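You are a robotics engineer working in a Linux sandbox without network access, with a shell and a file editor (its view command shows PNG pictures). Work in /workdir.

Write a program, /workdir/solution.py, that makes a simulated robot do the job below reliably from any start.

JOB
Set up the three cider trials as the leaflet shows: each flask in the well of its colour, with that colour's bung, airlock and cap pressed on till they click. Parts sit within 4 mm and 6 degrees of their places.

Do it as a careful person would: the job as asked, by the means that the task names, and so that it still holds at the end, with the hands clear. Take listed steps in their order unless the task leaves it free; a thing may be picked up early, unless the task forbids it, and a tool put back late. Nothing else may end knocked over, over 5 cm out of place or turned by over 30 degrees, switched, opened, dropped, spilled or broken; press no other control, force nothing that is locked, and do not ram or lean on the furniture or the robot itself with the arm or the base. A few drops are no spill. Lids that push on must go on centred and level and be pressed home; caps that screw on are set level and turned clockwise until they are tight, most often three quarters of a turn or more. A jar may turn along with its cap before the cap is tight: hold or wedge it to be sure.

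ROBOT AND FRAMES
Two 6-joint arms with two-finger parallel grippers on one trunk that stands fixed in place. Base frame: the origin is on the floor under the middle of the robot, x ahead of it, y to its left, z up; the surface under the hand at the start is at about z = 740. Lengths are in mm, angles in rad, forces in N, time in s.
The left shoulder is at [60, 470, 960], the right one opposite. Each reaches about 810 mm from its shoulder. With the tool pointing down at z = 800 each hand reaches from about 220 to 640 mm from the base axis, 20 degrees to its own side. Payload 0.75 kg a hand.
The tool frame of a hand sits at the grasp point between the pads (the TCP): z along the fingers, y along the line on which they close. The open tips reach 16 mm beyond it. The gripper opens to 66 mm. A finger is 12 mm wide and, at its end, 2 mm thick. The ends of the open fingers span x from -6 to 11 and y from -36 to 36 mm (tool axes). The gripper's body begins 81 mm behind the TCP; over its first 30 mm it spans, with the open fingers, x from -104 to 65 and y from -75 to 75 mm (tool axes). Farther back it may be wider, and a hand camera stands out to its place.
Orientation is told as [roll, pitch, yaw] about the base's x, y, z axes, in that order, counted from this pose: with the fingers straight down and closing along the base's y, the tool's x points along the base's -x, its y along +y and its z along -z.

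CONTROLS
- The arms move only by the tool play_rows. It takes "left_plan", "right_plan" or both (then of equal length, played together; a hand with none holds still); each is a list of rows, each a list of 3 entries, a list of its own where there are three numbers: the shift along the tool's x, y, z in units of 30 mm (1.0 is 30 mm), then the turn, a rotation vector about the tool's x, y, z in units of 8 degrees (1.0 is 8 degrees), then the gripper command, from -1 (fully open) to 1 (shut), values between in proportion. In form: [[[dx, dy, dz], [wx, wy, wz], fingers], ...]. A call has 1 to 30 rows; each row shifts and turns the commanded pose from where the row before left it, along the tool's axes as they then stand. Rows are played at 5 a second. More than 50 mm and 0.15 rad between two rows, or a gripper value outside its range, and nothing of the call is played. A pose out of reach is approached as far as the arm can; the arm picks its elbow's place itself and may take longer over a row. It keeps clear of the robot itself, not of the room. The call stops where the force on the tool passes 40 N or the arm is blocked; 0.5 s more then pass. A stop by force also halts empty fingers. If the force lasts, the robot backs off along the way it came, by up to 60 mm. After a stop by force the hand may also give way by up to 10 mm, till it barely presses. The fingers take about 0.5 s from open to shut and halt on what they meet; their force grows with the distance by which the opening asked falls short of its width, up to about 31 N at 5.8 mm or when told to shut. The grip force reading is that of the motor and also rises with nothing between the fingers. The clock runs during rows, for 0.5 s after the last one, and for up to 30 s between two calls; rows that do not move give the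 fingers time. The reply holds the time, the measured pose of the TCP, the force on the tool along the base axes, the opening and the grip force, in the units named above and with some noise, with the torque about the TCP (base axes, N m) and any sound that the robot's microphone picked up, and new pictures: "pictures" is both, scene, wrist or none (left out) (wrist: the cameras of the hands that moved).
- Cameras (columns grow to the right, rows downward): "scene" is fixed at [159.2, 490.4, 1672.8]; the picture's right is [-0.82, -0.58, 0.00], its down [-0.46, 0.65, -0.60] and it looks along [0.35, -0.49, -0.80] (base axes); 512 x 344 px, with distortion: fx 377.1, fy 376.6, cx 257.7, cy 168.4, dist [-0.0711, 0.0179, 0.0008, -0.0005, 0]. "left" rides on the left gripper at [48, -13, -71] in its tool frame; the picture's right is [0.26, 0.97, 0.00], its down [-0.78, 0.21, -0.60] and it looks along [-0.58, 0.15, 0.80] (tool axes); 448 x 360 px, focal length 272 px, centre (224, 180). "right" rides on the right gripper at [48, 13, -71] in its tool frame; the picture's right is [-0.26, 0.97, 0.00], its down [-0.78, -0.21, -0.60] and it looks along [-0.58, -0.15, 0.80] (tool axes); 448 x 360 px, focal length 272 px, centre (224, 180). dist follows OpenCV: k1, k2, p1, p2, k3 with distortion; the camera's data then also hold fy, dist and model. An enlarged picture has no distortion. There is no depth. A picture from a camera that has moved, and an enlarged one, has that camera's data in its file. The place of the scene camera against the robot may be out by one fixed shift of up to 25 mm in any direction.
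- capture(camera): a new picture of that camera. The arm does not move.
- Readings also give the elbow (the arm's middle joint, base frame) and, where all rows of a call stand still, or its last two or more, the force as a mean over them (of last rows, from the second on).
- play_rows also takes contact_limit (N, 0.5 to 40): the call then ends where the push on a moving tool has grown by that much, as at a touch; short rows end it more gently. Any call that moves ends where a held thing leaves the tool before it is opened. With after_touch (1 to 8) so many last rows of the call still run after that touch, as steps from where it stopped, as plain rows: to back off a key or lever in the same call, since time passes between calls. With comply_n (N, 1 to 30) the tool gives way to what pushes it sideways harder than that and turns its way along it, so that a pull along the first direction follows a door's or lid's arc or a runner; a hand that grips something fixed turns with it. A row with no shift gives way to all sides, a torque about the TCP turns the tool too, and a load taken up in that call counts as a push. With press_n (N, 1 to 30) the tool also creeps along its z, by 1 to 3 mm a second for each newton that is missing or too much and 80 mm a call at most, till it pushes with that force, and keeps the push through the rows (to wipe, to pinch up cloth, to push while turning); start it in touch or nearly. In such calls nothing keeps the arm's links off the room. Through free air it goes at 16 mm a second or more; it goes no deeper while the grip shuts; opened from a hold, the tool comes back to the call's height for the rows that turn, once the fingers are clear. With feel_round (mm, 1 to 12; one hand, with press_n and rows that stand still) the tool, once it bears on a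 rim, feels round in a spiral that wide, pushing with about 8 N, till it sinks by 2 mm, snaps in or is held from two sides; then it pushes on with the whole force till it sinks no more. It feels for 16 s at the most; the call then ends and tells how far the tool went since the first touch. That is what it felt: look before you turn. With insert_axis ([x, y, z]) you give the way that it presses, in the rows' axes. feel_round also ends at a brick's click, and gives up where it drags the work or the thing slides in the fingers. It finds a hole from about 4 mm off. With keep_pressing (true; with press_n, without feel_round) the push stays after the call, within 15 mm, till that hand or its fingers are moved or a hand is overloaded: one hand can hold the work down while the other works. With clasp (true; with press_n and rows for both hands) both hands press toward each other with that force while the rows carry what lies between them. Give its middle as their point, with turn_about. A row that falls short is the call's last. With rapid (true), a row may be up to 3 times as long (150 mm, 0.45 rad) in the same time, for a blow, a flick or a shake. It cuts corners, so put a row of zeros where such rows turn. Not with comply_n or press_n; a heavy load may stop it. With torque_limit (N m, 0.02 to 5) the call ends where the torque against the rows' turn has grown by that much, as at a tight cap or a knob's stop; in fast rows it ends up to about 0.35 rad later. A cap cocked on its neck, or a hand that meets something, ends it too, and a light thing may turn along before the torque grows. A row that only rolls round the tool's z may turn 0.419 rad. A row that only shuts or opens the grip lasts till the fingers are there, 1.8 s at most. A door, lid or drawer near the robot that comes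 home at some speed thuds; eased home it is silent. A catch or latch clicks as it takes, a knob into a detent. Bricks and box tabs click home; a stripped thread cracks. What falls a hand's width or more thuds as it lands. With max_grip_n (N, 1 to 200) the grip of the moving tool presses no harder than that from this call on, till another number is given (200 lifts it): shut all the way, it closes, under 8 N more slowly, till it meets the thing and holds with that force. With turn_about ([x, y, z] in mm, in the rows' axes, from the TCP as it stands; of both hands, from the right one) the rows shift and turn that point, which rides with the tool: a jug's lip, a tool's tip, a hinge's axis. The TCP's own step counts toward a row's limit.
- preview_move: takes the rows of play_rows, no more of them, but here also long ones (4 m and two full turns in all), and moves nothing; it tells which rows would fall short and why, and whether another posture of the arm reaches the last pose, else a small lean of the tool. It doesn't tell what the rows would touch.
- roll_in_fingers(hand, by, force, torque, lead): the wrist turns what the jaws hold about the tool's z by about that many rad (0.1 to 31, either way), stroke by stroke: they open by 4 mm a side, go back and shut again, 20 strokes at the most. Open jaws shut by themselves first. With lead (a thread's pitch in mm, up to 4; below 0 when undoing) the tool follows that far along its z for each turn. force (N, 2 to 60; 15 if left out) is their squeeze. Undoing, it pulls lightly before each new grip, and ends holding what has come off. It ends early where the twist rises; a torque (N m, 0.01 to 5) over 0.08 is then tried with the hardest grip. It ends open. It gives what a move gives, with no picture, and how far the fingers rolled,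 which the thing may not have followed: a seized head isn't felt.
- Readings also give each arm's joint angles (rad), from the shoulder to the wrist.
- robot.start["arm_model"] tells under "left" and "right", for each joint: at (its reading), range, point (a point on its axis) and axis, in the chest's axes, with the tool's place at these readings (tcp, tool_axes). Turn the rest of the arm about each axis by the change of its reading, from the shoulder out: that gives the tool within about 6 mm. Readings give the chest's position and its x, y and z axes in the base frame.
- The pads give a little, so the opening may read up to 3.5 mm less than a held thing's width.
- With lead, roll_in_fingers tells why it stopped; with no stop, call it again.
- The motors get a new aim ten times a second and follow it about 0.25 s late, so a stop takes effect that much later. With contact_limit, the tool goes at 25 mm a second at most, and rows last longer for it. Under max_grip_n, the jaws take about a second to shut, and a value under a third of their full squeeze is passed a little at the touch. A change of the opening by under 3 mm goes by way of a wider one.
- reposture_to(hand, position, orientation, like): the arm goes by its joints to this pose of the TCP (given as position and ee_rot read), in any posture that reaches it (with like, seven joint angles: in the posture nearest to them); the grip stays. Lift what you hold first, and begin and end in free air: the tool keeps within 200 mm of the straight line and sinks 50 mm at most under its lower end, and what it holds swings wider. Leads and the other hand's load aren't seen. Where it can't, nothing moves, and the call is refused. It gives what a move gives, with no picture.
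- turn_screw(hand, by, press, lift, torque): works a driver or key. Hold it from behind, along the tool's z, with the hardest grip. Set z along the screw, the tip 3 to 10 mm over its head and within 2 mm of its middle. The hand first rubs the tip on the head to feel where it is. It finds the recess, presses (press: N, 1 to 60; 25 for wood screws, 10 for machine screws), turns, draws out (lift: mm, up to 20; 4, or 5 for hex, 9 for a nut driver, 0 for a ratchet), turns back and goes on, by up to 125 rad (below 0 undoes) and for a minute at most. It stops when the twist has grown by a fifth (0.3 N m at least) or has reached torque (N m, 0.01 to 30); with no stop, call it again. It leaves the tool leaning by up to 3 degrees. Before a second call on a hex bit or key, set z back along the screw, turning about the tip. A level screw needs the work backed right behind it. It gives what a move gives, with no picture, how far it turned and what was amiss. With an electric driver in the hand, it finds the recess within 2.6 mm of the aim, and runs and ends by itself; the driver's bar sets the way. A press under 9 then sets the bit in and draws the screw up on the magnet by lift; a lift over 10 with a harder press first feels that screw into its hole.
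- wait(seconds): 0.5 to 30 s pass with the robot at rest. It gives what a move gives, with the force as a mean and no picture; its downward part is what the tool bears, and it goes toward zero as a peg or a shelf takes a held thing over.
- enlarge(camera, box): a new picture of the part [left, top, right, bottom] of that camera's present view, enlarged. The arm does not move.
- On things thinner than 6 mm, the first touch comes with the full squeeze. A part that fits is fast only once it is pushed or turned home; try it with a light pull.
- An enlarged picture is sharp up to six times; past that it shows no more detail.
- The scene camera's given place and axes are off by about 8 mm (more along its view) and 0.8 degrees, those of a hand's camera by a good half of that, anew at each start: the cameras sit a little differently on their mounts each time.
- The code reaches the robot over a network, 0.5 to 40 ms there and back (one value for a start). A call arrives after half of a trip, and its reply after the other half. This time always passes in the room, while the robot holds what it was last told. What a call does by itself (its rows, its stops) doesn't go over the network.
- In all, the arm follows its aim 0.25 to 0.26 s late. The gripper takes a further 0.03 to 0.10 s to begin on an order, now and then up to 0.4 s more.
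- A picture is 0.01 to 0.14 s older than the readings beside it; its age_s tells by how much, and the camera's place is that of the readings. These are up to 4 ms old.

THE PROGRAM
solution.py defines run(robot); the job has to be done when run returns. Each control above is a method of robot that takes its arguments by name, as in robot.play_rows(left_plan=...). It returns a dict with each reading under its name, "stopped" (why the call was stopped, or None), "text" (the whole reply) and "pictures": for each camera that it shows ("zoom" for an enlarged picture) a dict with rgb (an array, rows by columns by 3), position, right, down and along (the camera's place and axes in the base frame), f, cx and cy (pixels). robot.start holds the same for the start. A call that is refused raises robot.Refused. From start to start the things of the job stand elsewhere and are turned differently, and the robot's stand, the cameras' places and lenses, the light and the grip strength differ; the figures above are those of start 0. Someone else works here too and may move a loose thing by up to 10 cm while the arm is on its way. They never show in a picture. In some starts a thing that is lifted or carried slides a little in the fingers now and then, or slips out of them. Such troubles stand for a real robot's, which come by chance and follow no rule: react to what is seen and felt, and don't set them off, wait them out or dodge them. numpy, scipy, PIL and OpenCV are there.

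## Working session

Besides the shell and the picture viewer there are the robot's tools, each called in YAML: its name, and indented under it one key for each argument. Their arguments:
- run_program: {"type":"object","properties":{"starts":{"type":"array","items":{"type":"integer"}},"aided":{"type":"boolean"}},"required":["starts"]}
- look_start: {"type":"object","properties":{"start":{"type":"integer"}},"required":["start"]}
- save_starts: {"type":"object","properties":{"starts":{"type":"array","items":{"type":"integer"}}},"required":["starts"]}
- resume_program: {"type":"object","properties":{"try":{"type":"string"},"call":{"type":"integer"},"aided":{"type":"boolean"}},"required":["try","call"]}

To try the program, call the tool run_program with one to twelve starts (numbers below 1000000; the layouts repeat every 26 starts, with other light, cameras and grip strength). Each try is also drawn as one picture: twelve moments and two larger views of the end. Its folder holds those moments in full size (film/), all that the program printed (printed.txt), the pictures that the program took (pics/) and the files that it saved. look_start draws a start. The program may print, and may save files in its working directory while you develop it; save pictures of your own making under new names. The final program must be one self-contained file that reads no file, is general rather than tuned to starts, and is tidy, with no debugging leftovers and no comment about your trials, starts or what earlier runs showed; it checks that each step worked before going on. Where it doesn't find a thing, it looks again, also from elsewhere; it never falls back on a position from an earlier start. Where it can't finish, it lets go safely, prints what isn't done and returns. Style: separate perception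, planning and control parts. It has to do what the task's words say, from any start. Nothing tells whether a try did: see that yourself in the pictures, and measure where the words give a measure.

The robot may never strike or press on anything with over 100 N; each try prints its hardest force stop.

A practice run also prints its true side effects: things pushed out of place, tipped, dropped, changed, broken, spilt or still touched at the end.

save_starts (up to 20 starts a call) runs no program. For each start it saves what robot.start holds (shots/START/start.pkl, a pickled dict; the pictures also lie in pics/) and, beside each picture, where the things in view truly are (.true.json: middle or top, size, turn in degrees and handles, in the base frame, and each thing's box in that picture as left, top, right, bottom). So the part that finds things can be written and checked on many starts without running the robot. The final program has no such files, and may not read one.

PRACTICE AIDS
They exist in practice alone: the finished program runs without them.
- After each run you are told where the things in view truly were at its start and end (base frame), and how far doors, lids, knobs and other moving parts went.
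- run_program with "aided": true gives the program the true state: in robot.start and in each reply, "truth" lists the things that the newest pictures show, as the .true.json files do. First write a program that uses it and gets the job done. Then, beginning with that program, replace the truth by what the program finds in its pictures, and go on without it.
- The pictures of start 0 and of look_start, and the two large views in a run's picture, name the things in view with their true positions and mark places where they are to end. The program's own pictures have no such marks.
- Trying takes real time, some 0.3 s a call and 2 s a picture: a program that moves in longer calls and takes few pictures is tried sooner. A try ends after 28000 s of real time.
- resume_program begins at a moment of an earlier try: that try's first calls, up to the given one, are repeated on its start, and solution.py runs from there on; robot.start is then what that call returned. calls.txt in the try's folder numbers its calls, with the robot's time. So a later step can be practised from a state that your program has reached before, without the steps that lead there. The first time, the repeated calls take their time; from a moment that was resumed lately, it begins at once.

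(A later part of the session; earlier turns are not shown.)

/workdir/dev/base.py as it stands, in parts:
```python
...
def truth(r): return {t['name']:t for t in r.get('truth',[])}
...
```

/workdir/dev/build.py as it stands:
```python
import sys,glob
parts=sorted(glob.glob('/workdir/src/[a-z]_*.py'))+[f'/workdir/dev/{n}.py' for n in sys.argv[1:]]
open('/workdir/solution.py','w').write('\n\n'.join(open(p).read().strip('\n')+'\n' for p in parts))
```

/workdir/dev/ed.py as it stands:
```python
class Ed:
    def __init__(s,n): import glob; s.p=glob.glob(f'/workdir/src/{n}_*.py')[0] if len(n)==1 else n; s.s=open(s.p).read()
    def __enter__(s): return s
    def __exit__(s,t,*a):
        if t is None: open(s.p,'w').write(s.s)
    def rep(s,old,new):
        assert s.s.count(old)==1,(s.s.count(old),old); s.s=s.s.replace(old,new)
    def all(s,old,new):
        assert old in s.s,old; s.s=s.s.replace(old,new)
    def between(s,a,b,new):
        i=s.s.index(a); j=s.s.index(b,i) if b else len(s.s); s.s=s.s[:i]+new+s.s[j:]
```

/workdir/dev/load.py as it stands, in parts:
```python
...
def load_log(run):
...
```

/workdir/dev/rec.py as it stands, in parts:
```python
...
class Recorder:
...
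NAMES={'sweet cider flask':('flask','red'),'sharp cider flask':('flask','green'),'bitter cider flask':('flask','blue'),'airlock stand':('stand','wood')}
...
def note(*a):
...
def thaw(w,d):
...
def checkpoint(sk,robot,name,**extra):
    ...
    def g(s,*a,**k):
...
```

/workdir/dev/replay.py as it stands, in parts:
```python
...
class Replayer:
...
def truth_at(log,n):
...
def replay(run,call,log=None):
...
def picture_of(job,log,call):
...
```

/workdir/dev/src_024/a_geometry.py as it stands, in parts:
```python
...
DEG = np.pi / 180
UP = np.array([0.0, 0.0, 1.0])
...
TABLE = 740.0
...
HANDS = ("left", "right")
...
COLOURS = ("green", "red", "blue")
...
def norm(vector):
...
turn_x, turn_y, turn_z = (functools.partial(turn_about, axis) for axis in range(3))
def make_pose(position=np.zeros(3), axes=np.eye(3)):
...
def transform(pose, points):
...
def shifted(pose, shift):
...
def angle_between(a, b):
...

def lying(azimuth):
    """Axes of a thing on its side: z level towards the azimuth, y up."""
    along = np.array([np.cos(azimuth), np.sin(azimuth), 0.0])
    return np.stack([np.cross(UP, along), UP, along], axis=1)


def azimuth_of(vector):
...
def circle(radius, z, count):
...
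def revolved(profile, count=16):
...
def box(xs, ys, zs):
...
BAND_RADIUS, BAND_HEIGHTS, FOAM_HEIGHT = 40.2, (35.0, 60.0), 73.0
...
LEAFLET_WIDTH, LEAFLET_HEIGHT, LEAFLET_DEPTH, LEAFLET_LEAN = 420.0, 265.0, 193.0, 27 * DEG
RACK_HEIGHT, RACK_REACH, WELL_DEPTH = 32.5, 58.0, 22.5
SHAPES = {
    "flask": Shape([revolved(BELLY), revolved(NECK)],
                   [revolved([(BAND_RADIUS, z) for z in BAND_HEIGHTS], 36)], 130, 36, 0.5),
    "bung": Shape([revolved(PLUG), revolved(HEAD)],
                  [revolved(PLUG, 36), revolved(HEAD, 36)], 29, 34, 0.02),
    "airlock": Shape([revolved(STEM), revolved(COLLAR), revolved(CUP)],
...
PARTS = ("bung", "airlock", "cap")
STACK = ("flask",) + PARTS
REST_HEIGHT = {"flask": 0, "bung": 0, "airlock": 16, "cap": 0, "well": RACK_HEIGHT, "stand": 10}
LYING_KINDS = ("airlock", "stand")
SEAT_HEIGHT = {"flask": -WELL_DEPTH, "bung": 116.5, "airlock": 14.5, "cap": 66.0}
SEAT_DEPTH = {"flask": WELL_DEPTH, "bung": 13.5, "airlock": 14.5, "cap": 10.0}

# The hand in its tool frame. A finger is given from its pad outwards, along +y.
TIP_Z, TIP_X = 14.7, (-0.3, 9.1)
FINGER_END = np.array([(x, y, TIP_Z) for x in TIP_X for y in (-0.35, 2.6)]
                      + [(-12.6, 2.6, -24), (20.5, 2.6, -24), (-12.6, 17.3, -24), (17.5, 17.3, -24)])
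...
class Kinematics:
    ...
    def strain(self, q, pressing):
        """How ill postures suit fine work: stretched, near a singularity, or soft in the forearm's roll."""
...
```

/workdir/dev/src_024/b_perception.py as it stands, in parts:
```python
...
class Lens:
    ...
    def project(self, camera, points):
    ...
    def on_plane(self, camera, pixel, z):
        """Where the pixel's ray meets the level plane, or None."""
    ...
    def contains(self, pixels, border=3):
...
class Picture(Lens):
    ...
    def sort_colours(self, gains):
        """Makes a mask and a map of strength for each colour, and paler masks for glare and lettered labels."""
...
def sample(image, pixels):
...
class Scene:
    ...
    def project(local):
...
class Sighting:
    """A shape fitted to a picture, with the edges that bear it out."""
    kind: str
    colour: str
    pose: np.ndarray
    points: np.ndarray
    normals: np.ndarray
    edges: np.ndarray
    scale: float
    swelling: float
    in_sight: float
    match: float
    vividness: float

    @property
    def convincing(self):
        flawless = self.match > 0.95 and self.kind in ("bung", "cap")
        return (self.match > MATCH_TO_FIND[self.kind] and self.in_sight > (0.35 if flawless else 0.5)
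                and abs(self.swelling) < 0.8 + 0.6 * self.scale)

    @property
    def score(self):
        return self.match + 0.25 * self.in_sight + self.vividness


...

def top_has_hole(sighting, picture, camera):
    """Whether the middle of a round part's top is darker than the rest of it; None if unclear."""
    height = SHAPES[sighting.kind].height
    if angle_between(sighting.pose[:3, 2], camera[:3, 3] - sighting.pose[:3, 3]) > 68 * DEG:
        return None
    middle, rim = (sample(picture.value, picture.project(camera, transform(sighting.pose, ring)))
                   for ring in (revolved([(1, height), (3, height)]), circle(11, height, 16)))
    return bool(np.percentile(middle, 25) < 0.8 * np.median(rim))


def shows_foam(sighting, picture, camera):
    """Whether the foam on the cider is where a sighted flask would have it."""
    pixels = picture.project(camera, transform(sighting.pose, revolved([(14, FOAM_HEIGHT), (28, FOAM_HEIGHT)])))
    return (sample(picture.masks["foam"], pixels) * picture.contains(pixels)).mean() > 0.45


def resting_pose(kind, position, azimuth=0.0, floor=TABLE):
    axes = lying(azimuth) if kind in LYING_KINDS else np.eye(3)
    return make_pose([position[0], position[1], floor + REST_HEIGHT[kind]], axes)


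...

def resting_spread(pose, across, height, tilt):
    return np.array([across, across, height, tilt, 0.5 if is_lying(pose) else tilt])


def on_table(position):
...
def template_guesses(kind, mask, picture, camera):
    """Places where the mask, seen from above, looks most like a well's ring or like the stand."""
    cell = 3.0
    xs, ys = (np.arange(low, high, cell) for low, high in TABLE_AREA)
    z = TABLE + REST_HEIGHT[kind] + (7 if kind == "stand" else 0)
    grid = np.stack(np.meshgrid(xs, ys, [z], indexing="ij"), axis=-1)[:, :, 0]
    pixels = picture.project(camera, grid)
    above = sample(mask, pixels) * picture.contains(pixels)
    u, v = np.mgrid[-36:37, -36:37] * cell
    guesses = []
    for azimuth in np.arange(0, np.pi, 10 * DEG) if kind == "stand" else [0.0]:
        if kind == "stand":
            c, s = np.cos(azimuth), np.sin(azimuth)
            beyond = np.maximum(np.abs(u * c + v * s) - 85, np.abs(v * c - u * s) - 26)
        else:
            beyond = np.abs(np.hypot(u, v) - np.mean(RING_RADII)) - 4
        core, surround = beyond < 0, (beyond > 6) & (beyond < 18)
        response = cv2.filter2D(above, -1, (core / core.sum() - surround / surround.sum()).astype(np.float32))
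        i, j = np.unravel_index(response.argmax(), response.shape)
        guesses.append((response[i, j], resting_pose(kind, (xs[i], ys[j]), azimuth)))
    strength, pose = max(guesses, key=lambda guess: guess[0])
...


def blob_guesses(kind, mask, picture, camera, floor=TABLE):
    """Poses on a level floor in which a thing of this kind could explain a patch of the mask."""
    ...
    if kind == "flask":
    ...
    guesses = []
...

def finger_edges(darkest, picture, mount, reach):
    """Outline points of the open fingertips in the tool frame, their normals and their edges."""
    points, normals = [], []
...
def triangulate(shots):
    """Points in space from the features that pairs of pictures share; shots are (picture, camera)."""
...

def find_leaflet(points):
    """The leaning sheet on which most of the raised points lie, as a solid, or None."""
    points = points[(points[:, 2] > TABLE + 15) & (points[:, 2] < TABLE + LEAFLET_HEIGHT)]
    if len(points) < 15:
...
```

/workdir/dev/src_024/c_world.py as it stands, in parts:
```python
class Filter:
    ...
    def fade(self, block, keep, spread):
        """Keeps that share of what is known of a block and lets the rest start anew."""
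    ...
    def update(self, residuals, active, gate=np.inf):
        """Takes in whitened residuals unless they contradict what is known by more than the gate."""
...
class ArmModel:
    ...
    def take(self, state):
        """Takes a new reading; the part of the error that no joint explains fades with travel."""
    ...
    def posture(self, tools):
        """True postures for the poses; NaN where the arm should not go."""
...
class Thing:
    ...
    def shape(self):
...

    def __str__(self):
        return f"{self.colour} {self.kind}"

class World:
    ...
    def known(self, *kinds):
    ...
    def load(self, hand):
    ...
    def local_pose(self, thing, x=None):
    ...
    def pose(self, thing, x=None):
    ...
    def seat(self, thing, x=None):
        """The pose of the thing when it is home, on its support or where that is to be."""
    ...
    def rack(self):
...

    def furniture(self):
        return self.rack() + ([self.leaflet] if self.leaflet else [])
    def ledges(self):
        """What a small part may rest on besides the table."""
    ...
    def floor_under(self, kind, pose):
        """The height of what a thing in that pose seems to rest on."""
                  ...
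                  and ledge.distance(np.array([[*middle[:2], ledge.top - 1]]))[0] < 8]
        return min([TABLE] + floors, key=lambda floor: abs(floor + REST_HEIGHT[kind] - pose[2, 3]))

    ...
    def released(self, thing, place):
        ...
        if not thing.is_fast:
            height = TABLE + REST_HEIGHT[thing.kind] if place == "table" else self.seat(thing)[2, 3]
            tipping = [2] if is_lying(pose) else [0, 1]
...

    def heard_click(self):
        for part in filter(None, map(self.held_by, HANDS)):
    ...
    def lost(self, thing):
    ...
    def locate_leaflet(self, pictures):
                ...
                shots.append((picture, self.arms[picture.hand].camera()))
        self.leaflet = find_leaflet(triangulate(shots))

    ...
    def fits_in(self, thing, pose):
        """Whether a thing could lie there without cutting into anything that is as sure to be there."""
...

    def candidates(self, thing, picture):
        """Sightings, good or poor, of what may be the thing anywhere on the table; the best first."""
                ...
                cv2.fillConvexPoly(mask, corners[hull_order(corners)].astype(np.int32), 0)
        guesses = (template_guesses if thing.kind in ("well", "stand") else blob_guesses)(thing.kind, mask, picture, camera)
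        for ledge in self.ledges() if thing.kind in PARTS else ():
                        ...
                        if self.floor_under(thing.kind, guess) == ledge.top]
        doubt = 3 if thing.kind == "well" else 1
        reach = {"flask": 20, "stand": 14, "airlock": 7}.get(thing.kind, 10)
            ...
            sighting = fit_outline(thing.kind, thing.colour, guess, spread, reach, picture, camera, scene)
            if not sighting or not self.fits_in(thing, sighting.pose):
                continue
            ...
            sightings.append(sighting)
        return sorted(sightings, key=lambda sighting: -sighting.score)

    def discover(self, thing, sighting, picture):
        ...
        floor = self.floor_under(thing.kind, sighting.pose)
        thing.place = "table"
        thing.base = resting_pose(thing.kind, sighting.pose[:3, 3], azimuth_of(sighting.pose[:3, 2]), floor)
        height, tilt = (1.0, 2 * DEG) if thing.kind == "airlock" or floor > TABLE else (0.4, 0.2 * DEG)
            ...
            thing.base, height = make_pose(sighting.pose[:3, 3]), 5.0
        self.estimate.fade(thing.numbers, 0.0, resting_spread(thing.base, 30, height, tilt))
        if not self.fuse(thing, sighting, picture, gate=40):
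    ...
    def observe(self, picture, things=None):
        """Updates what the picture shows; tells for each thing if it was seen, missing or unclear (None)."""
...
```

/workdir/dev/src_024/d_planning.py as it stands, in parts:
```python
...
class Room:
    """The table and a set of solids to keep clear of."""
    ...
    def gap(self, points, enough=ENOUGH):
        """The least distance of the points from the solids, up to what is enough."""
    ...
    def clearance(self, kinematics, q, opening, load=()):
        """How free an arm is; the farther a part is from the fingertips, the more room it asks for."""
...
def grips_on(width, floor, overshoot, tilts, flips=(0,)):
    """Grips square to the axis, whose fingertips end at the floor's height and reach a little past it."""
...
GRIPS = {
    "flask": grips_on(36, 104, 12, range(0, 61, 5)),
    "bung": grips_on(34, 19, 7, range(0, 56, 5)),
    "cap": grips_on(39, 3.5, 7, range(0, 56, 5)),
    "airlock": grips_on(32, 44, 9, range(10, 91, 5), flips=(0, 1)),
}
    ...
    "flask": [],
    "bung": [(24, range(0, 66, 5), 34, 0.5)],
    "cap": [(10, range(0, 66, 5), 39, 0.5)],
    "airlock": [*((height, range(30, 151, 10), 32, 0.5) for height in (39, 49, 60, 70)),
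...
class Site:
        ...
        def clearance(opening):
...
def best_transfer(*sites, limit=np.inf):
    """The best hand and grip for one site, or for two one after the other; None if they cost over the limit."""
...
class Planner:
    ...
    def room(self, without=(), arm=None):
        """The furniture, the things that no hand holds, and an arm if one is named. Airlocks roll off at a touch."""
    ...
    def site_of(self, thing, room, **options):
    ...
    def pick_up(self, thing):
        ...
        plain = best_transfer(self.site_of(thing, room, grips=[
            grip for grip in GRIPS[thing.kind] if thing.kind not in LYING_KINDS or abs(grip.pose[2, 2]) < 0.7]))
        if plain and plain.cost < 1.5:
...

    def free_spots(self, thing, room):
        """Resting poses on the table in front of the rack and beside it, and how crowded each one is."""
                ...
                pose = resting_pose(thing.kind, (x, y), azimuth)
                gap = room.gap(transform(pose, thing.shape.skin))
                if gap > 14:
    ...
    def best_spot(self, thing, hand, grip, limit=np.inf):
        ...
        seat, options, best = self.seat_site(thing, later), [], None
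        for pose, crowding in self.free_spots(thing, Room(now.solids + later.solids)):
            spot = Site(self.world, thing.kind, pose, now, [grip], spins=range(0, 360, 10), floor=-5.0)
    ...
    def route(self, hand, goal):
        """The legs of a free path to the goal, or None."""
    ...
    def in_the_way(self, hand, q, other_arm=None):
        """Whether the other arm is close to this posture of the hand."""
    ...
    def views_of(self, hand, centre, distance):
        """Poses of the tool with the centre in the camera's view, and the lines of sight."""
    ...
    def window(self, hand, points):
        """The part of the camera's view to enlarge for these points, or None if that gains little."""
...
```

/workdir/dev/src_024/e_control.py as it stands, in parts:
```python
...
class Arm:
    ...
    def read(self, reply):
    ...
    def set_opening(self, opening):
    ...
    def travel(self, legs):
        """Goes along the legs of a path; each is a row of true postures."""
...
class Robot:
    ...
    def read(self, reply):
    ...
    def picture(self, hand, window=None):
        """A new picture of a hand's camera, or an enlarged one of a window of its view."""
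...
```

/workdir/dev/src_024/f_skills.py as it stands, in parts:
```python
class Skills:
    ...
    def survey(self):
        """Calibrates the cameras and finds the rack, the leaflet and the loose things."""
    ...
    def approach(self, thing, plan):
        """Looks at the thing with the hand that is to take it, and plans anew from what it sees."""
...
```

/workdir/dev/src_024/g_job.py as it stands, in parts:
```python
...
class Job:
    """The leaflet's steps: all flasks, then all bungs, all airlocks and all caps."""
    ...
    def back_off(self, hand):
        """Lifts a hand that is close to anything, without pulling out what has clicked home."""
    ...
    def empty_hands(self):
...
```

```bash
cd /workdir; cat > dev/drop.py <<'EOF'
FLASKPICS=False
def tumble(job,t,target,rng):
    sk,w,pl=job.skills,job.world,job.planner
    def plan(t): return best_transfer(pl.site_of(t,pl.room(without=[t]),grips=[g for g in GRIPS[t.kind] if abs(g.pose[2,2])<0.75]))
    tr=sk.approach(t,plan)
    if not tr: return
    sk.take(t,tr.take); h=t.place; arm=sk.arms[h]; room=pl.room()
    spots=[p[:3,3] for p,c in pl.free_spots(t,room) if c==0 and p[0,3]>300 and room.gap(p[None,:3,3]+[0,0,10],100)>75]
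    loc=w.local_pose(t); opts=[]
    for _ in range(60000):
        R=Rotation.random(random_state=rng).as_matrix()
        if abs(angle_between(R@loc[:3,2],UP)/DEG-target)>7 or abs(R[2,1])>0.3: continue
        p=spots[rng.integers(len(spots))]+UP*rng.uniform(30,110)
        q=arm.model.posture(make_pose(p,R))
        if np.isfinite(q).all() and room.clearance(arm.kinematics,q,66)>10 and not pl.in_the_way(h,q): opts.append((p[2]+30*arm.kinematics.strain(q,False),q))
    opts.sort(key=lambda o:o[0]); note('drop options',len(opts))
    path=next(filter(None,(pl.route(h,q) for _,q in opts[:10])),None)
    if path is None: return job.empty_hands()
    sk.travel(h,path); note('drop',t,'tilt',angle_between(w.pose(t)[:3,2],UP)/DEG,'at',w.pose(t)[:3,3])
    w.lost(t); arm.set_opening(66); arm.borne=0.0
    job.back_off(h)
    name=f'{t.colour} {t.kind}'
    def view(c,el,dist):
        tools,lines=pl.views_of(h,c,dist); qs=arm.model.posture(tools); L=np.linalg.norm(lines,axis=1)
        cost=np.abs(np.arcsin(-lines[:,2]/L)/DEG-el)/8+np.abs(L/dist-1)*4+arm.kinematics.strain(qs,False)+rng.uniform(0,1,len(L))
        for i in np.argsort(cost)[:60]:
            if pl.room().clearance(arm.kinematics,qs[i],66)>30 and tools[i][2,3]>790 and not pl.in_the_way(h,qs[i]) and (path:=pl.route(h,qs[i])):
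                sk.travel(h,path); pic=sk.robot.picture(h); w.observe(pic,[x for x in w.known() if x is not t]); return True
    view(t.last_seen,60,330)
    for el,d in ((45,300),(70,160),(45,160)):
        tt=REC.truth[name]; c=np.array(tt['centre'])
        if view(c,el,d):
            win=pl.window(h,c+box(*[(-32,32)]*3))
            if win: sk.robot.picture(h,win)
            note(f'[{len(REC.log)-1}] tumbled',name,REC.truth[name]); checkpoint(sk,REC,f'{len(REC.log)-1}_tv')
    t.place='table'; t.base=make_pose(np.array(REC.truth[name]['centre'])-UP*10); w.estimate.fade(t.numbers,0,np.ones(5)); return t
def _run(robot):
    job=Job(robot); job.skills.survey(); rng=np.random.default_rng(int(job.skills.arms['left'].q[0]*1e6)%1000); done=[]
    for (kind,colour),target in zip(itertools.product(('cap','bung'),COLOURS),(140,135,92,140,90,110)):
        try: done.append(tumble(job,job.world.things[kind,colour],target,rng))
        except Setback as e: note('SETBACK',e); [job.back_off(h) for h in HANDS]; job.empty_hands()
    for t in filter(None,done): job.world.lost(t)
    checkpoint(job.skills,REC,'tumbled')
EOF
python dev/build.py rec full drop
```

```text
(no output)
```

run_program:
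  starts: [3,7]
  aided: true

```text
start 3: the program ran to its end; ended at 328 s after 170 calls; force stops 0; side effects: none; picture: runs/025_start3/film.png
truly, at the start (base frame, mm): sweet cider flask middle [430.0, -224.0, 805.0], turned -102.0 degrees; sharp cider flask middle [570.0, -335.0, 805.0], turned -142.0 degrees; bitter cider flask middle [549.0, -156.0, 805.0], turned 26.0 degrees; red bung middle [314.0, 177.0, 754.0], turned 159.0 degrees; red airlock middle [315.0, 383.0, 756.0], turned 101.0 degrees; red cap middle [432.0, 571.0, 748.0], turned -124.0 degrees; green bung middle [752.0, 340.0, 754.0], turned -101.0 degrees; green airlock middle [617.0, 89.0, 756.0], turned 67.0 degrees; green cap middle [295.0, 281.0, 748.0], turned -60.0 degrees; blue bung middle [380.0, 463.0, 754.0], turned -92.0 degrees; blue airlock middle [501.0, 376.0, 756.0], turned 165.0 degrees; blue cap middle [340.0, 104.0, 748.0], turned 166.0 degrees; airlock stand middle [595.0, 385.0, 750.0], turned -90.0 degrees
truly, at the end (base frame, mm): sweet cider flask middle [430.0, -224.0, 805.0], turned -102.0 degrees; sharp cider flask middle [570.0, -335.0, 805.0], turned -142.0 degrees; bitter cider flask middle [549.0, -156.0, 805.0], turned 26.0 degrees; red bung middle [289.0, -436.0, 754.0], turned 96.0 degrees; red airlock middle [315.0, 383.0, 756.0], turned 101.0 degrees; green bung middle [503.0, 488.0, 754.0], turned 156.0 degrees; green airlock middle [617.0, 89.0, 756.0], turned 67.0 degrees; green cap middle [272.0, 31.0, 748.0], turned -51.0 degrees; blue bung middle [273.0, -217.0, 754.0], turned -160.0 degrees; blue airlock middle [501.0, 376.0, 756.0], turned 165.0 degrees
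288s 171 calls; relay gc | relay rc | relay gb

start 7: the program ran to its end; ended at 296 s after 168 calls; force stops 0; side effects: none; picture: runs/025_start7/film.png
truly, at the start (base frame, mm): sweet cider flask middle [375.0, -391.0, 805.0], turned 94.0 degrees; sharp cider flask middle [574.0, -529.0, 805.0], turned -79.0 degrees; bitter cider flask middle [580.0, -366.0, 805.0], turned -140.0 degrees; red bung middle [463.0, 144.0, 754.0], turned -26.0 degrees; red airlock middle [625.0, -13.0, 756.0], turned 121.0 degrees; red cap middle [480.0, 371.0, 748.0], turned 175.0 degrees; green bung middle [282.0, 91.0, 754.0], turned -9.0 degrees; green airlock middle [575.0, 81.0, 756.0], turned -90.0 degrees; green cap middle [690.0, 167.0, 748.0], turned 94.0 degrees; blue bung middle [527.0, 308.0, 754.0], turned -154.0 degrees; blue airlock middle [728.0, 307.0, 756.0], turned 25.0 degrees; blue cap middle [391.0, -132.0, 748.0], turned -130.0 degrees; airlock stand middle [595.0, 185.0, 750.0], turned -90.0 degrees
truly, at the end (base frame, mm): sweet cider flask middle [375.0, -391.0, 805.0], turned 94.0 degrees; sharp cider flask middle [574.0, -529.0, 805.0], turned -79.0 degrees; bitter cider flask middle [580.0, -366.0, 805.0], turned -140.0 degrees; red bung middle [333.0, 242.0, 755.0], turned -109.0 degrees; red cap middle [300.0, -117.0, 748.0], turned -123.0 degrees; green bung middle [268.0, 89.0, 754.0], turned -13.0 degrees; green cap middle [299.0, -211.0, 748.0], turned 69.0 degrees; blue bung middle [388.0, 398.0, 755.0], turned 105.0 degrees; blue airlock middle [728.0, 307.0, 756.0], turned 25.0 degrees; blue cap middle [514.0, 439.0, 748.0], turned -125.0 degrees; airlock stand middle [595.0, 185.0, 750.0], turned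 -90.0 degrees
265s 169 calls; relay gc | relay rc | relay gb
```

```bash
cd /workdir; grep -h "drop\|tumbled" runs/025_start3/notes.txt runs/025_start7/notes.txt | cut -c1-200
```

```text
drop options 0
drop options 0
drop options 27
drop blue cap tilt 87.78021209843277 at [339.16  93.73 778.36]
[88] tumbled blue cap {'name': 'blue cap', 'centre': [399.0, 76.0, 748.0], 'size': [39.0, 39.0, 16.0], 'yaw': 34.0, 'tilt': 180, 'foot_top_z': [740.0, 756.0]}
[91] tumbled blue cap {'name': 'blue cap', 'centre': [399.0, 76.0, 748.0], 'size': [39.0, 39.0, 16.0], 'yaw': 34.0, 'tilt': 180, 'foot_top_z': [740.0, 756.0]}
[94] tumbled blue cap {'name': 'blue cap', 'centre': [399.0, 76.0, 748.0], 'size': [39.0, 39.0, 16.0], 'yaw': 34.0, 'tilt': 180, 'foot_top_z': [740.0, 756.0]}
drop options 0
drop options 352
drop red bung tilt 95.49359923914588 at [ 291.88 -441.22  775.53]
[137] tumbled red bung {'name': 'red bung', 'centre': [289.0, -436.0, 754.0], 'size': [34.0, 32.0, 29.0], 'yaw': 96.0, 'tilt': 0, 'foot_top_z': [740.0, 769.0]}
[140] tumbled red bung {'name': 'red bung', 'centre': [289.0, -436.0, 754.0], 'size': [34.0, 32.0, 29.0], 'yaw': 96.0, 'tilt': 0, 'foot_top_z': [740.0, 769.0]}
[143] tumbled red bung {'name': 'red bung', 'centre': [289.0, -436.0, 754.0], 'size': [34.0, 32.0, 29.0], 'yaw': 96.0, 'tilt': 0, 'foot_top_z': [740.0, 769.0]}
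drop options 10
drop blue bung tilt 104.42681540638134 at [ 320.68 -154.19  813.82]
[163] tumbled blue bung {'name': 'blue bung', 'centre': [273.0, -217.0, 754.0], 'size': [34.0, 32.0, 29.0], 'yaw': -160.0, 'tilt': 180, 'foot_top_z': [740.0, 769.0]}
[166] tumbled blue bung {'name': 'blue bung', 'centre': [273.0, -217.0, 754.0], 'size': [34.0, 32.0, 29.0], 'yaw': -160.0, 'tilt': 180, 'foot_top_z': [740.0, 769.0]}
[170] tumbled blue bung {'name': 'blue bung', 'centre': [273.0, -217.0, 754.0], 'size': [34.0, 32.0, 29.0], 'yaw': -160.0, 'tilt': 180, 'foot_top_z': [740.0, 769.0]}
CHECKPOINT tumbled after call 170
drop options 0
drop options 0
drop options 457
drop blue cap tilt 85.80329643240933 at [461.23 447.93 767.54]
[91] tumbled blue cap {'name': 'blue cap', 'centre': [514.0, 439.0, 748.0], 'size': [39.0, 39.0, 16.0], 'yaw': -125.0, 'tilt': 180, 'foot_top_z': [740.0, 756.0]}
[94] tumbled blue cap {'name': 'blue cap', 'centre': [514.0, 439.0, 748.0], 'size': [39.0, 39.0, 16.0], 'yaw': -125.0, 'tilt': 180, 'foot_top_z': [740.0, 756.0]}
[97] tumbled blue cap {'name': 'blue cap', 'centre': [514.0, 439.0, 748.0], 'size': [39.0, 39.0, 16.0], 'yaw': -125.0, 'tilt': 180, 'foot_top_z': [740.0, 756.0]}
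drop options 0
drop options 463
drop red bung tilt 89.66651389738692 at [330.88 254.58 766.25]
[136] tumbled red bung {'name': 'red bung', 'centre': [333.0, 242.0, 755.0], 'size': [34.0, 32.0, 29.0], 'yaw': -109.0, 'tilt': 68, 'foot_top_z': [728.0, 782.0]}
[139] tumbled red bung {'name': 'red bung', 'centre': [333.0, 242.0, 755.0], 'size': [34.0, 32.0, 29.0], 'yaw': -109.0, 'tilt': 68, 'foot_top_z': [728.0, 782.0]}
[142] tumbled red bung {'name': 'red bung', 'centre': [333.0, 242.0, 755.0], 'size': [34.0, 32.0, 29.0], 'yaw': -109.0, 'tilt': 68, 'foot_top_z': [728.0, 782.0]}
drop options 192
drop blue bung tilt 103.60088512281042 at [388.11 375.54 794.61]
[162] tumbled blue bung {'name': 'blue bung', 'centre': [388.0, 398.0, 755.0], 'size': [34.0, 32.0, 29.0], 'yaw': 105.0, 'tilt': 68, 'foot_top_z': [728.0, 782.0]}
[165] tumbled blue bung {'name': 'blue bung', 'centre': [388.0, 398.0, 755.0], 'size': [34.0, 32.0, 29.0], 'yaw': 105.0, 'tilt': 68, 'foot_top_z': [728.0, 782.0]}
[168] tumbled blue bung {'name': 'blue bung', 'centre': [388.0, 398.0, 755.0], 'size': [34.0, 32.0, 29.0], 'yaw': 105.0, 'tilt': 68, 'foot_top_z': [728.0, 782.0]}
CHECKPOINT tumbled after call 168
```

```bash
cd /workdir; python dev/pic.py 025_start3 5 87 88 91 94 137 140 143 163 166 170; cp dev/m.png dev/m0.png;  python dev/pic.py 025_start7 5 91 94 97 136 139 142 162 165 168 167; python -c "
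import cv2,numpy as np
a=np.vstack([cv2.imread('/workdir/dev/m0.png'),cv2.imread('/workdir/dev/m.png')]); cv2.imwrite('/workdir/dev/m.png',cv2.resize(a,None,fx=0.8,fy=0.8,interpolation=cv2.INTER_AREA))"
```

```text
(no output)
```

View /workdir/dev/m.png

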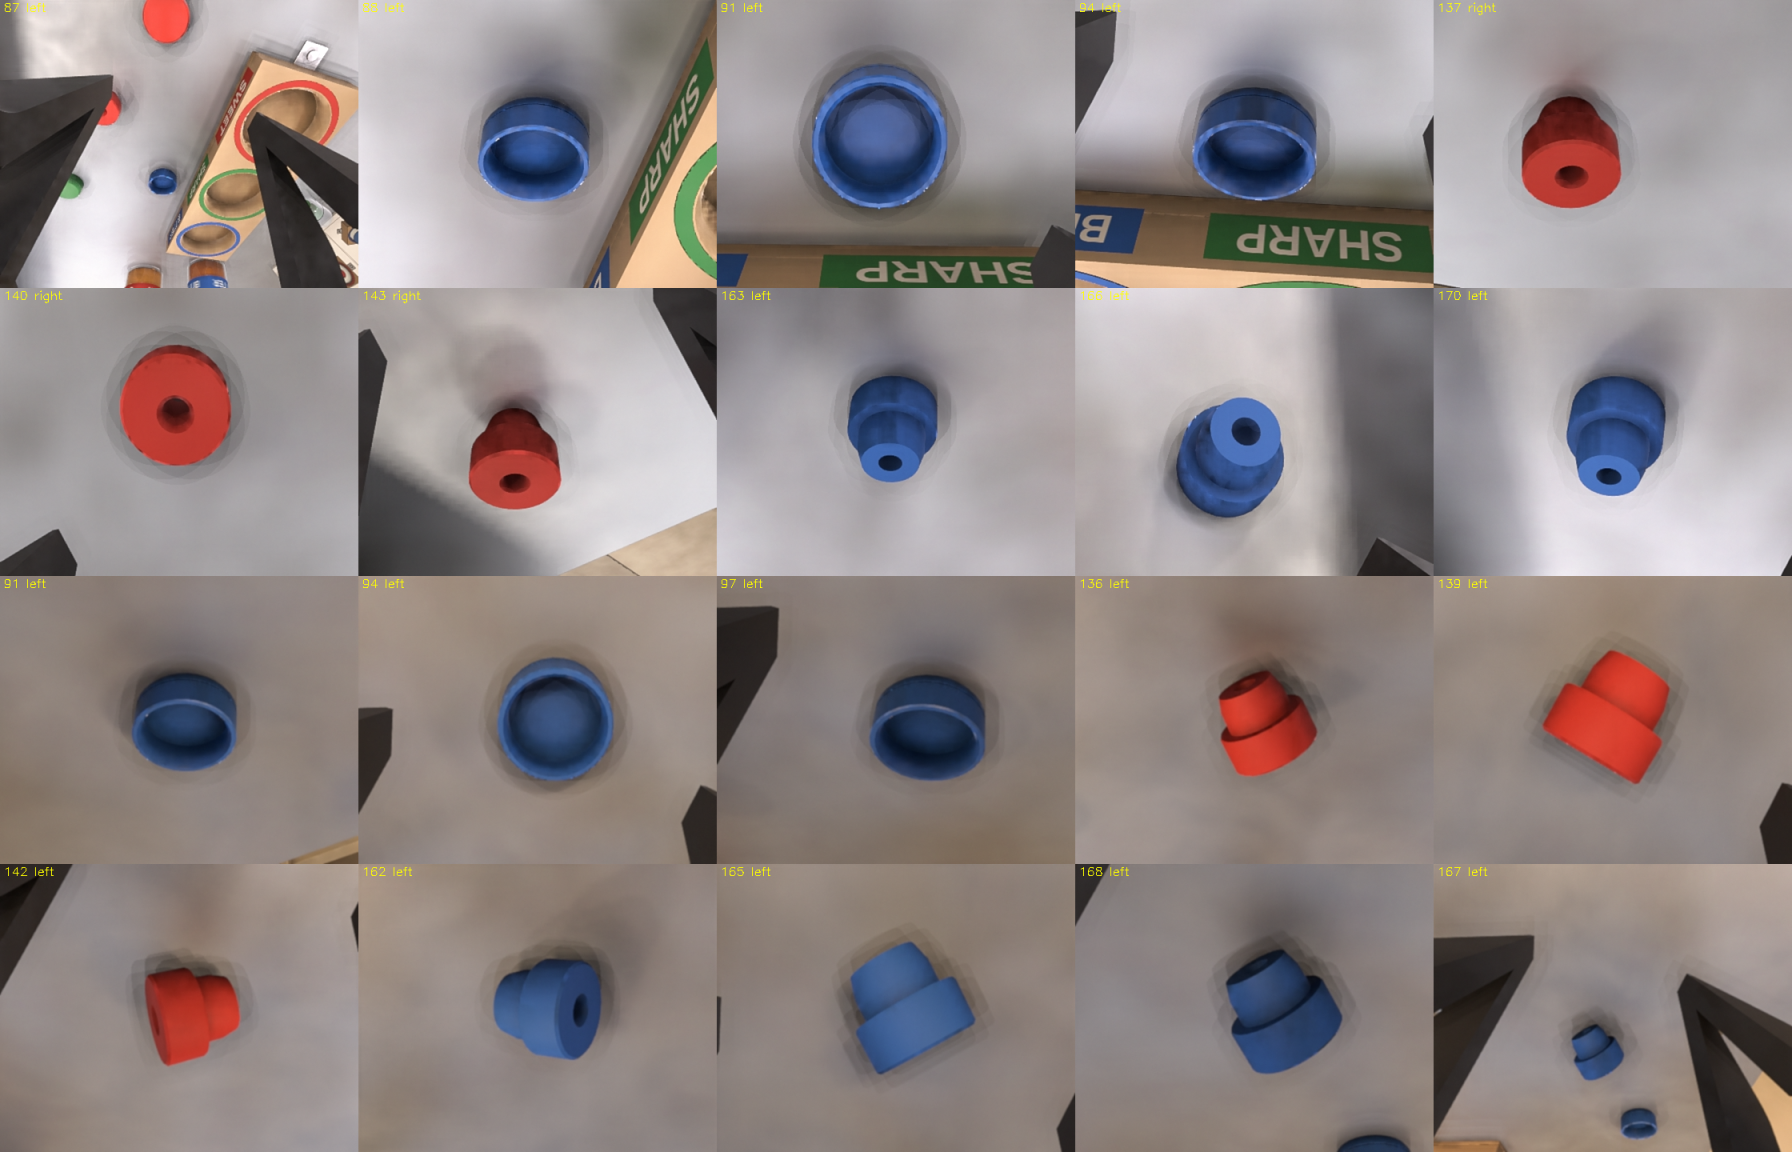

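```bash
cd /workdir; python - <<'EOF'
exec(open('/workdir/dev/ed.py').read())
with Ed('a') as e:
    e.rep('''def lying(azimuth):
    """Axes of a thing on its side: z level towards the azimuth, y up."""
    along = np.array([np.cos(azimuth), np.sin(azimuth), 0.0])
    return np.stack([np.cross(UP, along), UP, along], axis=1)
''','''def tipped(azimuth, tilt):
    """Axes of a thing whose z is tipped from the vertical towards the azimuth; on its side, its y is up."""
    return turn_z(azimuth + np.pi / 2) @ turn_x(tilt)


def is_lying(pose):
    return abs(pose[2, 2]) < 0.7
''')
    e.between('REST_HEIGHT = {','SEAT_HEIGHT','''# The tilts (degrees) in which each kind of thing comes to rest on a level floor; the usual one is first.
RESTING_TILTS = {"flask": (0,), "bung": (0, 68, 90, 180), "airlock": (90, 180), "cap": (0, 90, 180),
                 "well": (0,), "stand": (90,)}
''')
    e.rep('''

# The hand in its tool frame.''','''


def rest_height(kind, pose):
    """How high over its floor the origin of a thing lies that is turned like the pose."""
    return RACK_HEIGHT if kind == "well" else -(SHAPES[kind].skin @ pose[2, :3]).min()


def resting_pose(kind, position, azimuth=0.0, floor=TABLE, tilt=None):
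    axes = tipped(azimuth, (RESTING_TILTS[kind][0] if tilt is None else tilt) * DEG)
    return make_pose([position[0], position[1], floor + rest_height(kind, axes)], axes)


def come_to_rest(kind, pose, floor=TABLE):
    """The resting pose that is most like the given one."""
    tilt = min(RESTING_TILTS[kind], key=lambda tilt: abs(tilt * DEG - angle_between(pose[:3, 2], UP)))
    return resting_pose(kind, pose[:3, 3], azimuth_of(pose[:3, 2]), floor, tilt)


def azimuths_for(tilt, count):
    """The directions that are worth trying for a round thing with that tilt."""
    return np.arange(count if 0 < tilt < 180 else 1) * 2 * np.pi / count


# The hand in its tool frame.''')
with Ed('b') as e:
    e.between('def resting_pose','def resting_spread','')
    e.rep('z = TABLE + REST_HEIGHT[kind] + (7 if kind == "stand" else 0)','z = TABLE + {"well": RACK_HEIGHT, "stand": 17}[kind]')
    e.between('def blob_guesses','def finger_edges','''def patches(mask, picture, camera, height, least, most):
    """The mask's patches whose area (mm2) at that height is within bounds: their pixels, place and scale."""
    _, labels, stats, centroids = cv2.connectedComponentsWithStats(mask)
    for label in np.nonzero(stats[1:, cv2.CC_STAT_AREA] >= 20)[0] + 1:
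        spot = picture.on_plane(camera, centroids[label] + 0.5, height)
        if spot is not None and on_table(spot):
            scale = picture.focal / ((spot - camera[:3, 3]) @ camera[:3, 2])
            if least < stats[label, cv2.CC_STAT_AREA] / scale ** 2 < most:
                yield (labels == label).astype(np.uint8), spot, scale


def flask_guesses(mask, picture, camera):
    """Places where a flask's label could explain a patch of the mask."""
    mask = cv2.morphologyEx(mask, cv2.MORPH_CLOSE, np.ones((5, 5), np.uint8))
    return [resting_pose("flask", spot + turn_z(azimuth_of(spot - camera[:3, 3])) @ [28, side, 0])
            for _, spot, _ in patches(mask, picture, camera, TABLE + np.mean(BAND_HEIGHTS), 200, 4000)
            for side in (0, -22, 22)]


def part_guesses(kind, tilts, floor, mask, picture, camera):
    """Poses on a level floor in which a part could explain the thickest places of the mask's patches."""
    middle = UP * {"bung": 22, "airlock": 21, "cap": 11}[kind]
    least_area, thinnest = (70, 3) if kind == "airlock" else (350, 7)
    resting = [(resting_pose(kind, (0, 0), azimuth, floor, tilt), middle)
               for tilt in tilts for azimuth in azimuths_for(tilt, 8)]
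    standing = [(make_pose(UP * (floor + 4)), UP * z) for z in (20, 61) if kind == "airlock" and floor == TABLE]
    guesses = []
    for patch, _, scale in patches(mask, picture, camera, floor + 16, least_area, 3000):
        depth = cv2.distanceTransform(patch, cv2.DIST_L2, 5) / scale
        for _ in range(3):
            row, column = np.unravel_index(depth.argmax(), depth.shape)
            thickness = depth.max()
            if thickness < thinnest:
                break
            for pose, point in resting * int(kind != "airlock" or thickness < 13) + standing * int(thickness < 17):
                spot = picture.on_plane(camera, [column + 0.5, row + 0.5], transform(pose, point)[2])
                if spot is not None:
                    guesses.append(shifted(pose, spot - transform(pose, point)))
            cv2.circle(depth, (int(column), int(row)), int(max(24, 1.6 * thickness) * scale), 0, -1)
    return guesses


''')
    e.between('def top_has_hole','def shows_foam','''def end_looks_right(sighting, picture, camera, strictly):
    """Whether that end of a bung or cap which faces the camera is holed, plain or hollow, as it should be.

    None if the view is too flat to tell. Strictly, the shades over the whole end count, and not just its middle.
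    """
    slant = angle_between(sighting.pose[:3, 2], camera[:3, 3] - sighting.pose[:3, 3])
    if abs(slant - 90 * DEG) < 22 * DEG:
        return None
    on_top = slant < 90 * DEG

    def shades(*radii):
        rings = revolved([(radius, SHAPES[sighting.kind].height * on_top) for radius in radii])
        return sample(picture.value, picture.project(camera, transform(sighting.pose, rings)))

    holed = np.percentile(shades(1, 3), 25) < 0.8 * np.median(shades(11 if on_top else 7.5))
    darkest, brightest = np.percentile(shades(7.5, 10, 12, 14), [10, 90])
    even = darkest > 0.8 * brightest
    FEATURES.append((np.percentile(shades(1, 3), 25) / np.median(shades(11 if on_top else 7.5)), darkest / brightest))
    if not on_top:
        return bool(not even and (holed or sighting.kind == "cap"))
    return bool(holed == (sighting.kind == "bung") and (even or not strictly))


FEATURES = []


''')
    e.rep('''def find_leaflet(points):
    """The leaning sheet on which most of the raised points lie, as a solid, or None."""
    points = points[(points[:, 2] > TABLE + 15) & (points[:, 2] < TABLE + LEAFLET_HEIGHT)]''','''def find_leaflet(points, rack):
    """The leaning sheet on which most of the raised points behind the rack lie, as a solid, or None."""
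    raised = (points[:, 2] > TABLE + 15) & (points[:, 2] < TABLE + LEAFLET_HEIGHT)
    points = points[raised & (points[:, 0] > rack[0] + RACK_REACH + 25)]''')
with Ed('c') as e:
    e.rep('abs(floor + REST_HEIGHT[kind] - pose[2, 3])','abs(floor + rest_height(kind, pose) - pose[2, 3])')
    e.between('''            height = TABLE + REST_HEIGHT[thing.kind] if''','''    def heard_click''','''            rest = come_to_rest(thing.kind, pose) if place == "table" else make_pose(self.seat(thing)[:3, 3])
            held_fast = [2, 3] if is_lying(pose) else [0, 1, 3]
            spread = np.array([0.2 * DEG] * 3 + [0.6])
            self.estimate.update(lambda x: ((self.pose(thing, x) - rest)[2] / spread)[held_fast], thing.numbers)

''')
    e.rep('''        self.leaflet = find_leaflet(triangulate(shots))''','''        self.leaflet = find_leaflet(triangulate(shots), self.rack_middle())''')
    e.rep('''    def furniture(self):''','''    def rack_middle(self):
        return np.mean([self.pose(well)[:3, 3] for well in self.known("well")], axis=0)

    def furniture(self):''')
    e.between('''        guesses = (template_guesses if''','''        doubt = 3''','''        guesses = self.guesses(thing, mask, picture, camera)
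''')
    e.rep('''    def candidates(self, thing, picture):''','''    def guesses(self, thing, mask, picture, camera):
        if thing.kind == "flask":
            return flask_guesses(mask, picture, camera)
        if thing.kind not in PARTS:
            return template_guesses(thing.kind, mask, picture, camera)
        tilts = RESTING_TILTS[thing.kind][:None if thing.may_have_tumbled else 1]
        return [guess for floor in [TABLE] + [ledge.top for ledge in self.ledges()]
                for guess in part_guesses(thing.kind, tilts, floor, mask, picture, camera)
                if floor in (TABLE, self.floor_under(thing.kind, guess))]

    def looks_right(self, thing, sighting, picture):
        """Whether what lies within a sighted outline suits the thing."""
        camera = self.arms[picture.hand].camera()
        if thing.kind in ("bung", "cap"):
            verdict = end_looks_right(sighting, picture, camera, thing.may_have_tumbled)
            return verdict if verdict is not None else thing.kind == "bung" or not thing.may_have_tumbled
        return thing.kind != "flask" or shows_foam(sighting, picture, camera)

    def candidates(self, thing, picture):''')
    e.between('''            if not sighting or not self.fits_in(thing, sighting.pose):''','''        return sorted(sightings''','''            if sighting and self.fits_in(thing, sighting.pose) and self.looks_right(thing, sighting, picture):
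                sightings.append(sighting)
''')
    e.between('''        thing.place = "table"
        thing.base = resting_pose''','''        self.estimate.fade(thing.numbers, 0.0''','''        thing.place, thing.base = "table", come_to_rest(thing.kind, sighting.pose, floor)
        height, tilt = (1.0, 2 * DEG) if thing.kind == "airlock" or floor > TABLE else (0.4, 0.2 * DEG)
        if thing.kind in PARTS and is_lying(thing.base):
            height, tilt = 1.0, 2 * DEG
        if thing.kind == "airlock" and sighting.pose[2, 2] > 0.7:
            thing.base, height = make_pose(sighting.pose[:3, 3]), 5.0
''')
    e.rep('''    def __str__(self):
        return f"{self.colour} {self.kind}"''','''    @property
    def may_have_tumbled(self):
        return self.last_seen is not None

    def __str__(self):
        return f"{self.colour} {self.kind}"''')
with Ed('d') as e:
    e.rep('''    "bung": grips_on(34, 19, 7, range(0, 56, 5)),
    "cap": grips_on(39, 3.5, 7, range(0, 56, 5)),''','''    "bung": grips_on(34, 19, 7, range(0, 56, 5)) + grips_on(34, 19.5, 7, (130, 135, 140), flips=(0, 1)),
    "cap": grips_on(39, 3.5, 7, range(0, 56, 5)) + grips_on(39, 6.5, 7, (130, 135, 140), flips=(0, 1)),''')
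    e.rep('''    "bung": [(24, range(0, 66, 5), 34, 0.5)],
    "cap": [(10, range(0, 66, 5), 39, 0.5)],''','''    "bung": [(24, range(0, 66, 5), 34, 0.5), (20, range(155, 176, 10), 34, 6.0)],
    "cap": [(10, range(0, 66, 5), 39, 0.5), (6, range(155, 176, 10), 39, 6.0)],''')
    e.rep('if thing.kind not in LYING_KINDS or abs','if thing.kind != "airlock" or abs')
    e.between('''    def free_spots''','''                gap = room.gap(transform(pose, thing.shape.skin))''','''    def free_spots(self, thing, grip, room):
        """Resting poses that suit a grip, in front of the rack and beside it, and how crowded each one is."""
        middle, tilts = self.world.rack_middle(), RESTING_TILTS[thing.kind]
        lean = angle_between(grip.pose[:3, 2], -UP) / DEG
        tilt = next((tilt for tilt in tilts if abs(lean - tilt) < 61), tilts[0])
        azimuths = azimuths_for(tilt, 12)
        step = 50 if len(azimuths) > 1 else 30
        for x, y in itertools.product(np.arange(270, middle[0] + 100, step), np.arange(-480, 481, step)):
            for azimuth in azimuths:
                pose = resting_pose(thing.kind, (x, y), azimuth, tilt=tilt)
''')
    e.rep('self.free_spots(thing, Room(','self.free_spots(thing, grip, Room(')
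EOF
cat > dev/tum1.py <<'EOF'
# candidates with tumbling allowed, against the truth
exec(open('/workdir/dev/replay.py').read())
def states(run,calls=None,every=1):
    log=load_log(run); cps={int(os.path.basename(p).split('_')[1]):p for p in glob.glob(f'/workdir/runs/{run}/cp_[0-9]*.pkl')}
    job=Job(Replayer(log,0,10**6))
    for c,(name,k,r) in enumerate(log):
        if name not in('capture','enlarge') or (calls and c not in calls) or c%every: continue
        n=min(cps,key=lambda n:abs(n-c))
        thaw(job.world,pickle.load(open(cps[n],'rb'))['world'])
        job.skills.robot.read(next(log[i][2] for i in range(c,0,-1) if 'left_position' in log[i][2]))
        pic=picture_of(job,log,c); pic.sort_colours(job.world.arms[pic.hand].gains)
        yield c,job,pic,truth_at(log,c),r
def test(run,calls=None,every=1,only=None):
    for c,job,pic,truth,r in states(run,calls,every):
        w=job.world; cam=w.arms[pic.hand].camera()
        for name,key in NAMES.items():
            t=truth.get(name); th=w.things[key]
            if key[0] not in('bung','cap') or not t or t['centre'][2]>757 or (only and not only(t)): continue
            if not pic.contains(pic.project(cam,np.array(t['centre'])),12): continue
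            keep=th.place,th.last_seen; th.place,th.last_seen=None,np.zeros(3); FEATURES.clear(); t0=time.time()
            S=[s for s in w.candidates(th,pic) if s.convincing]; dt=time.time()-t0
            if S:
                s=S[0]; FEATURES.clear(); end_looks_right(s,pic,cam,True); tilt=angle_between(s.pose[:3,2],UP)/DEG; err=norm(transform(s.pose,UP*th.shape.height/2)-t['centre'])
                print('OK ' if abs(tilt-t['tilt'])<15 and err<15 else 'BAD',run,c,name,'true',t['tilt'],f'got {tilt:.0f} err {err:.0f} match {s.match:.2f} sight {s.in_sight:.2f} scale {s.scale:.1f}',np.array(FEATURES).ravel(),[(int(angle_between(s.pose[:3,2],UP)/DEG),round(s.score,2)) for s in S[:5]],f'{dt:.1f}s')
            else: print('-- ',run,c,name,'true',t['tilt'],f'{dt:.1f}s',f'dist {norm(cam[:3,3]-t["centre"]):.0f} f {pic.focal:.0f}')
            th.place,th.last_seen=keep
if __name__=='__main__' and len(sys.argv)>1:
    for run in sys.argv[2:]:
        if sys.argv[1]=='t': test(run,only=lambda t:t['tilt']>10)
        else: test(run,every=int(sys.argv[1]))
EOF
OMP_NUM_THREADS=1 python dev/tum1.py t 025_start3 025_start7
```

```text
Traceback (most recent call last):
  File "/workdir/dev/tum1.py", line 29, in <module>
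    if sys.argv[1]=='t': test(run,only=lambda t:t['tilt']>10)
                         ~~~~^^^^^^^^^^^^^^^^^^^^^^^^^^^^^^^^
  File "/workdir/dev/tum1.py", line 20, in test
    keep=th.place,th.last_seen; th.place,th.last_seen=None,np.zeros(3); FEATURES.clear(); t0=time.time()
                                                                                             ^^^^
NameError: name 'time' is not defined. Did you forget to import 'time'?
```

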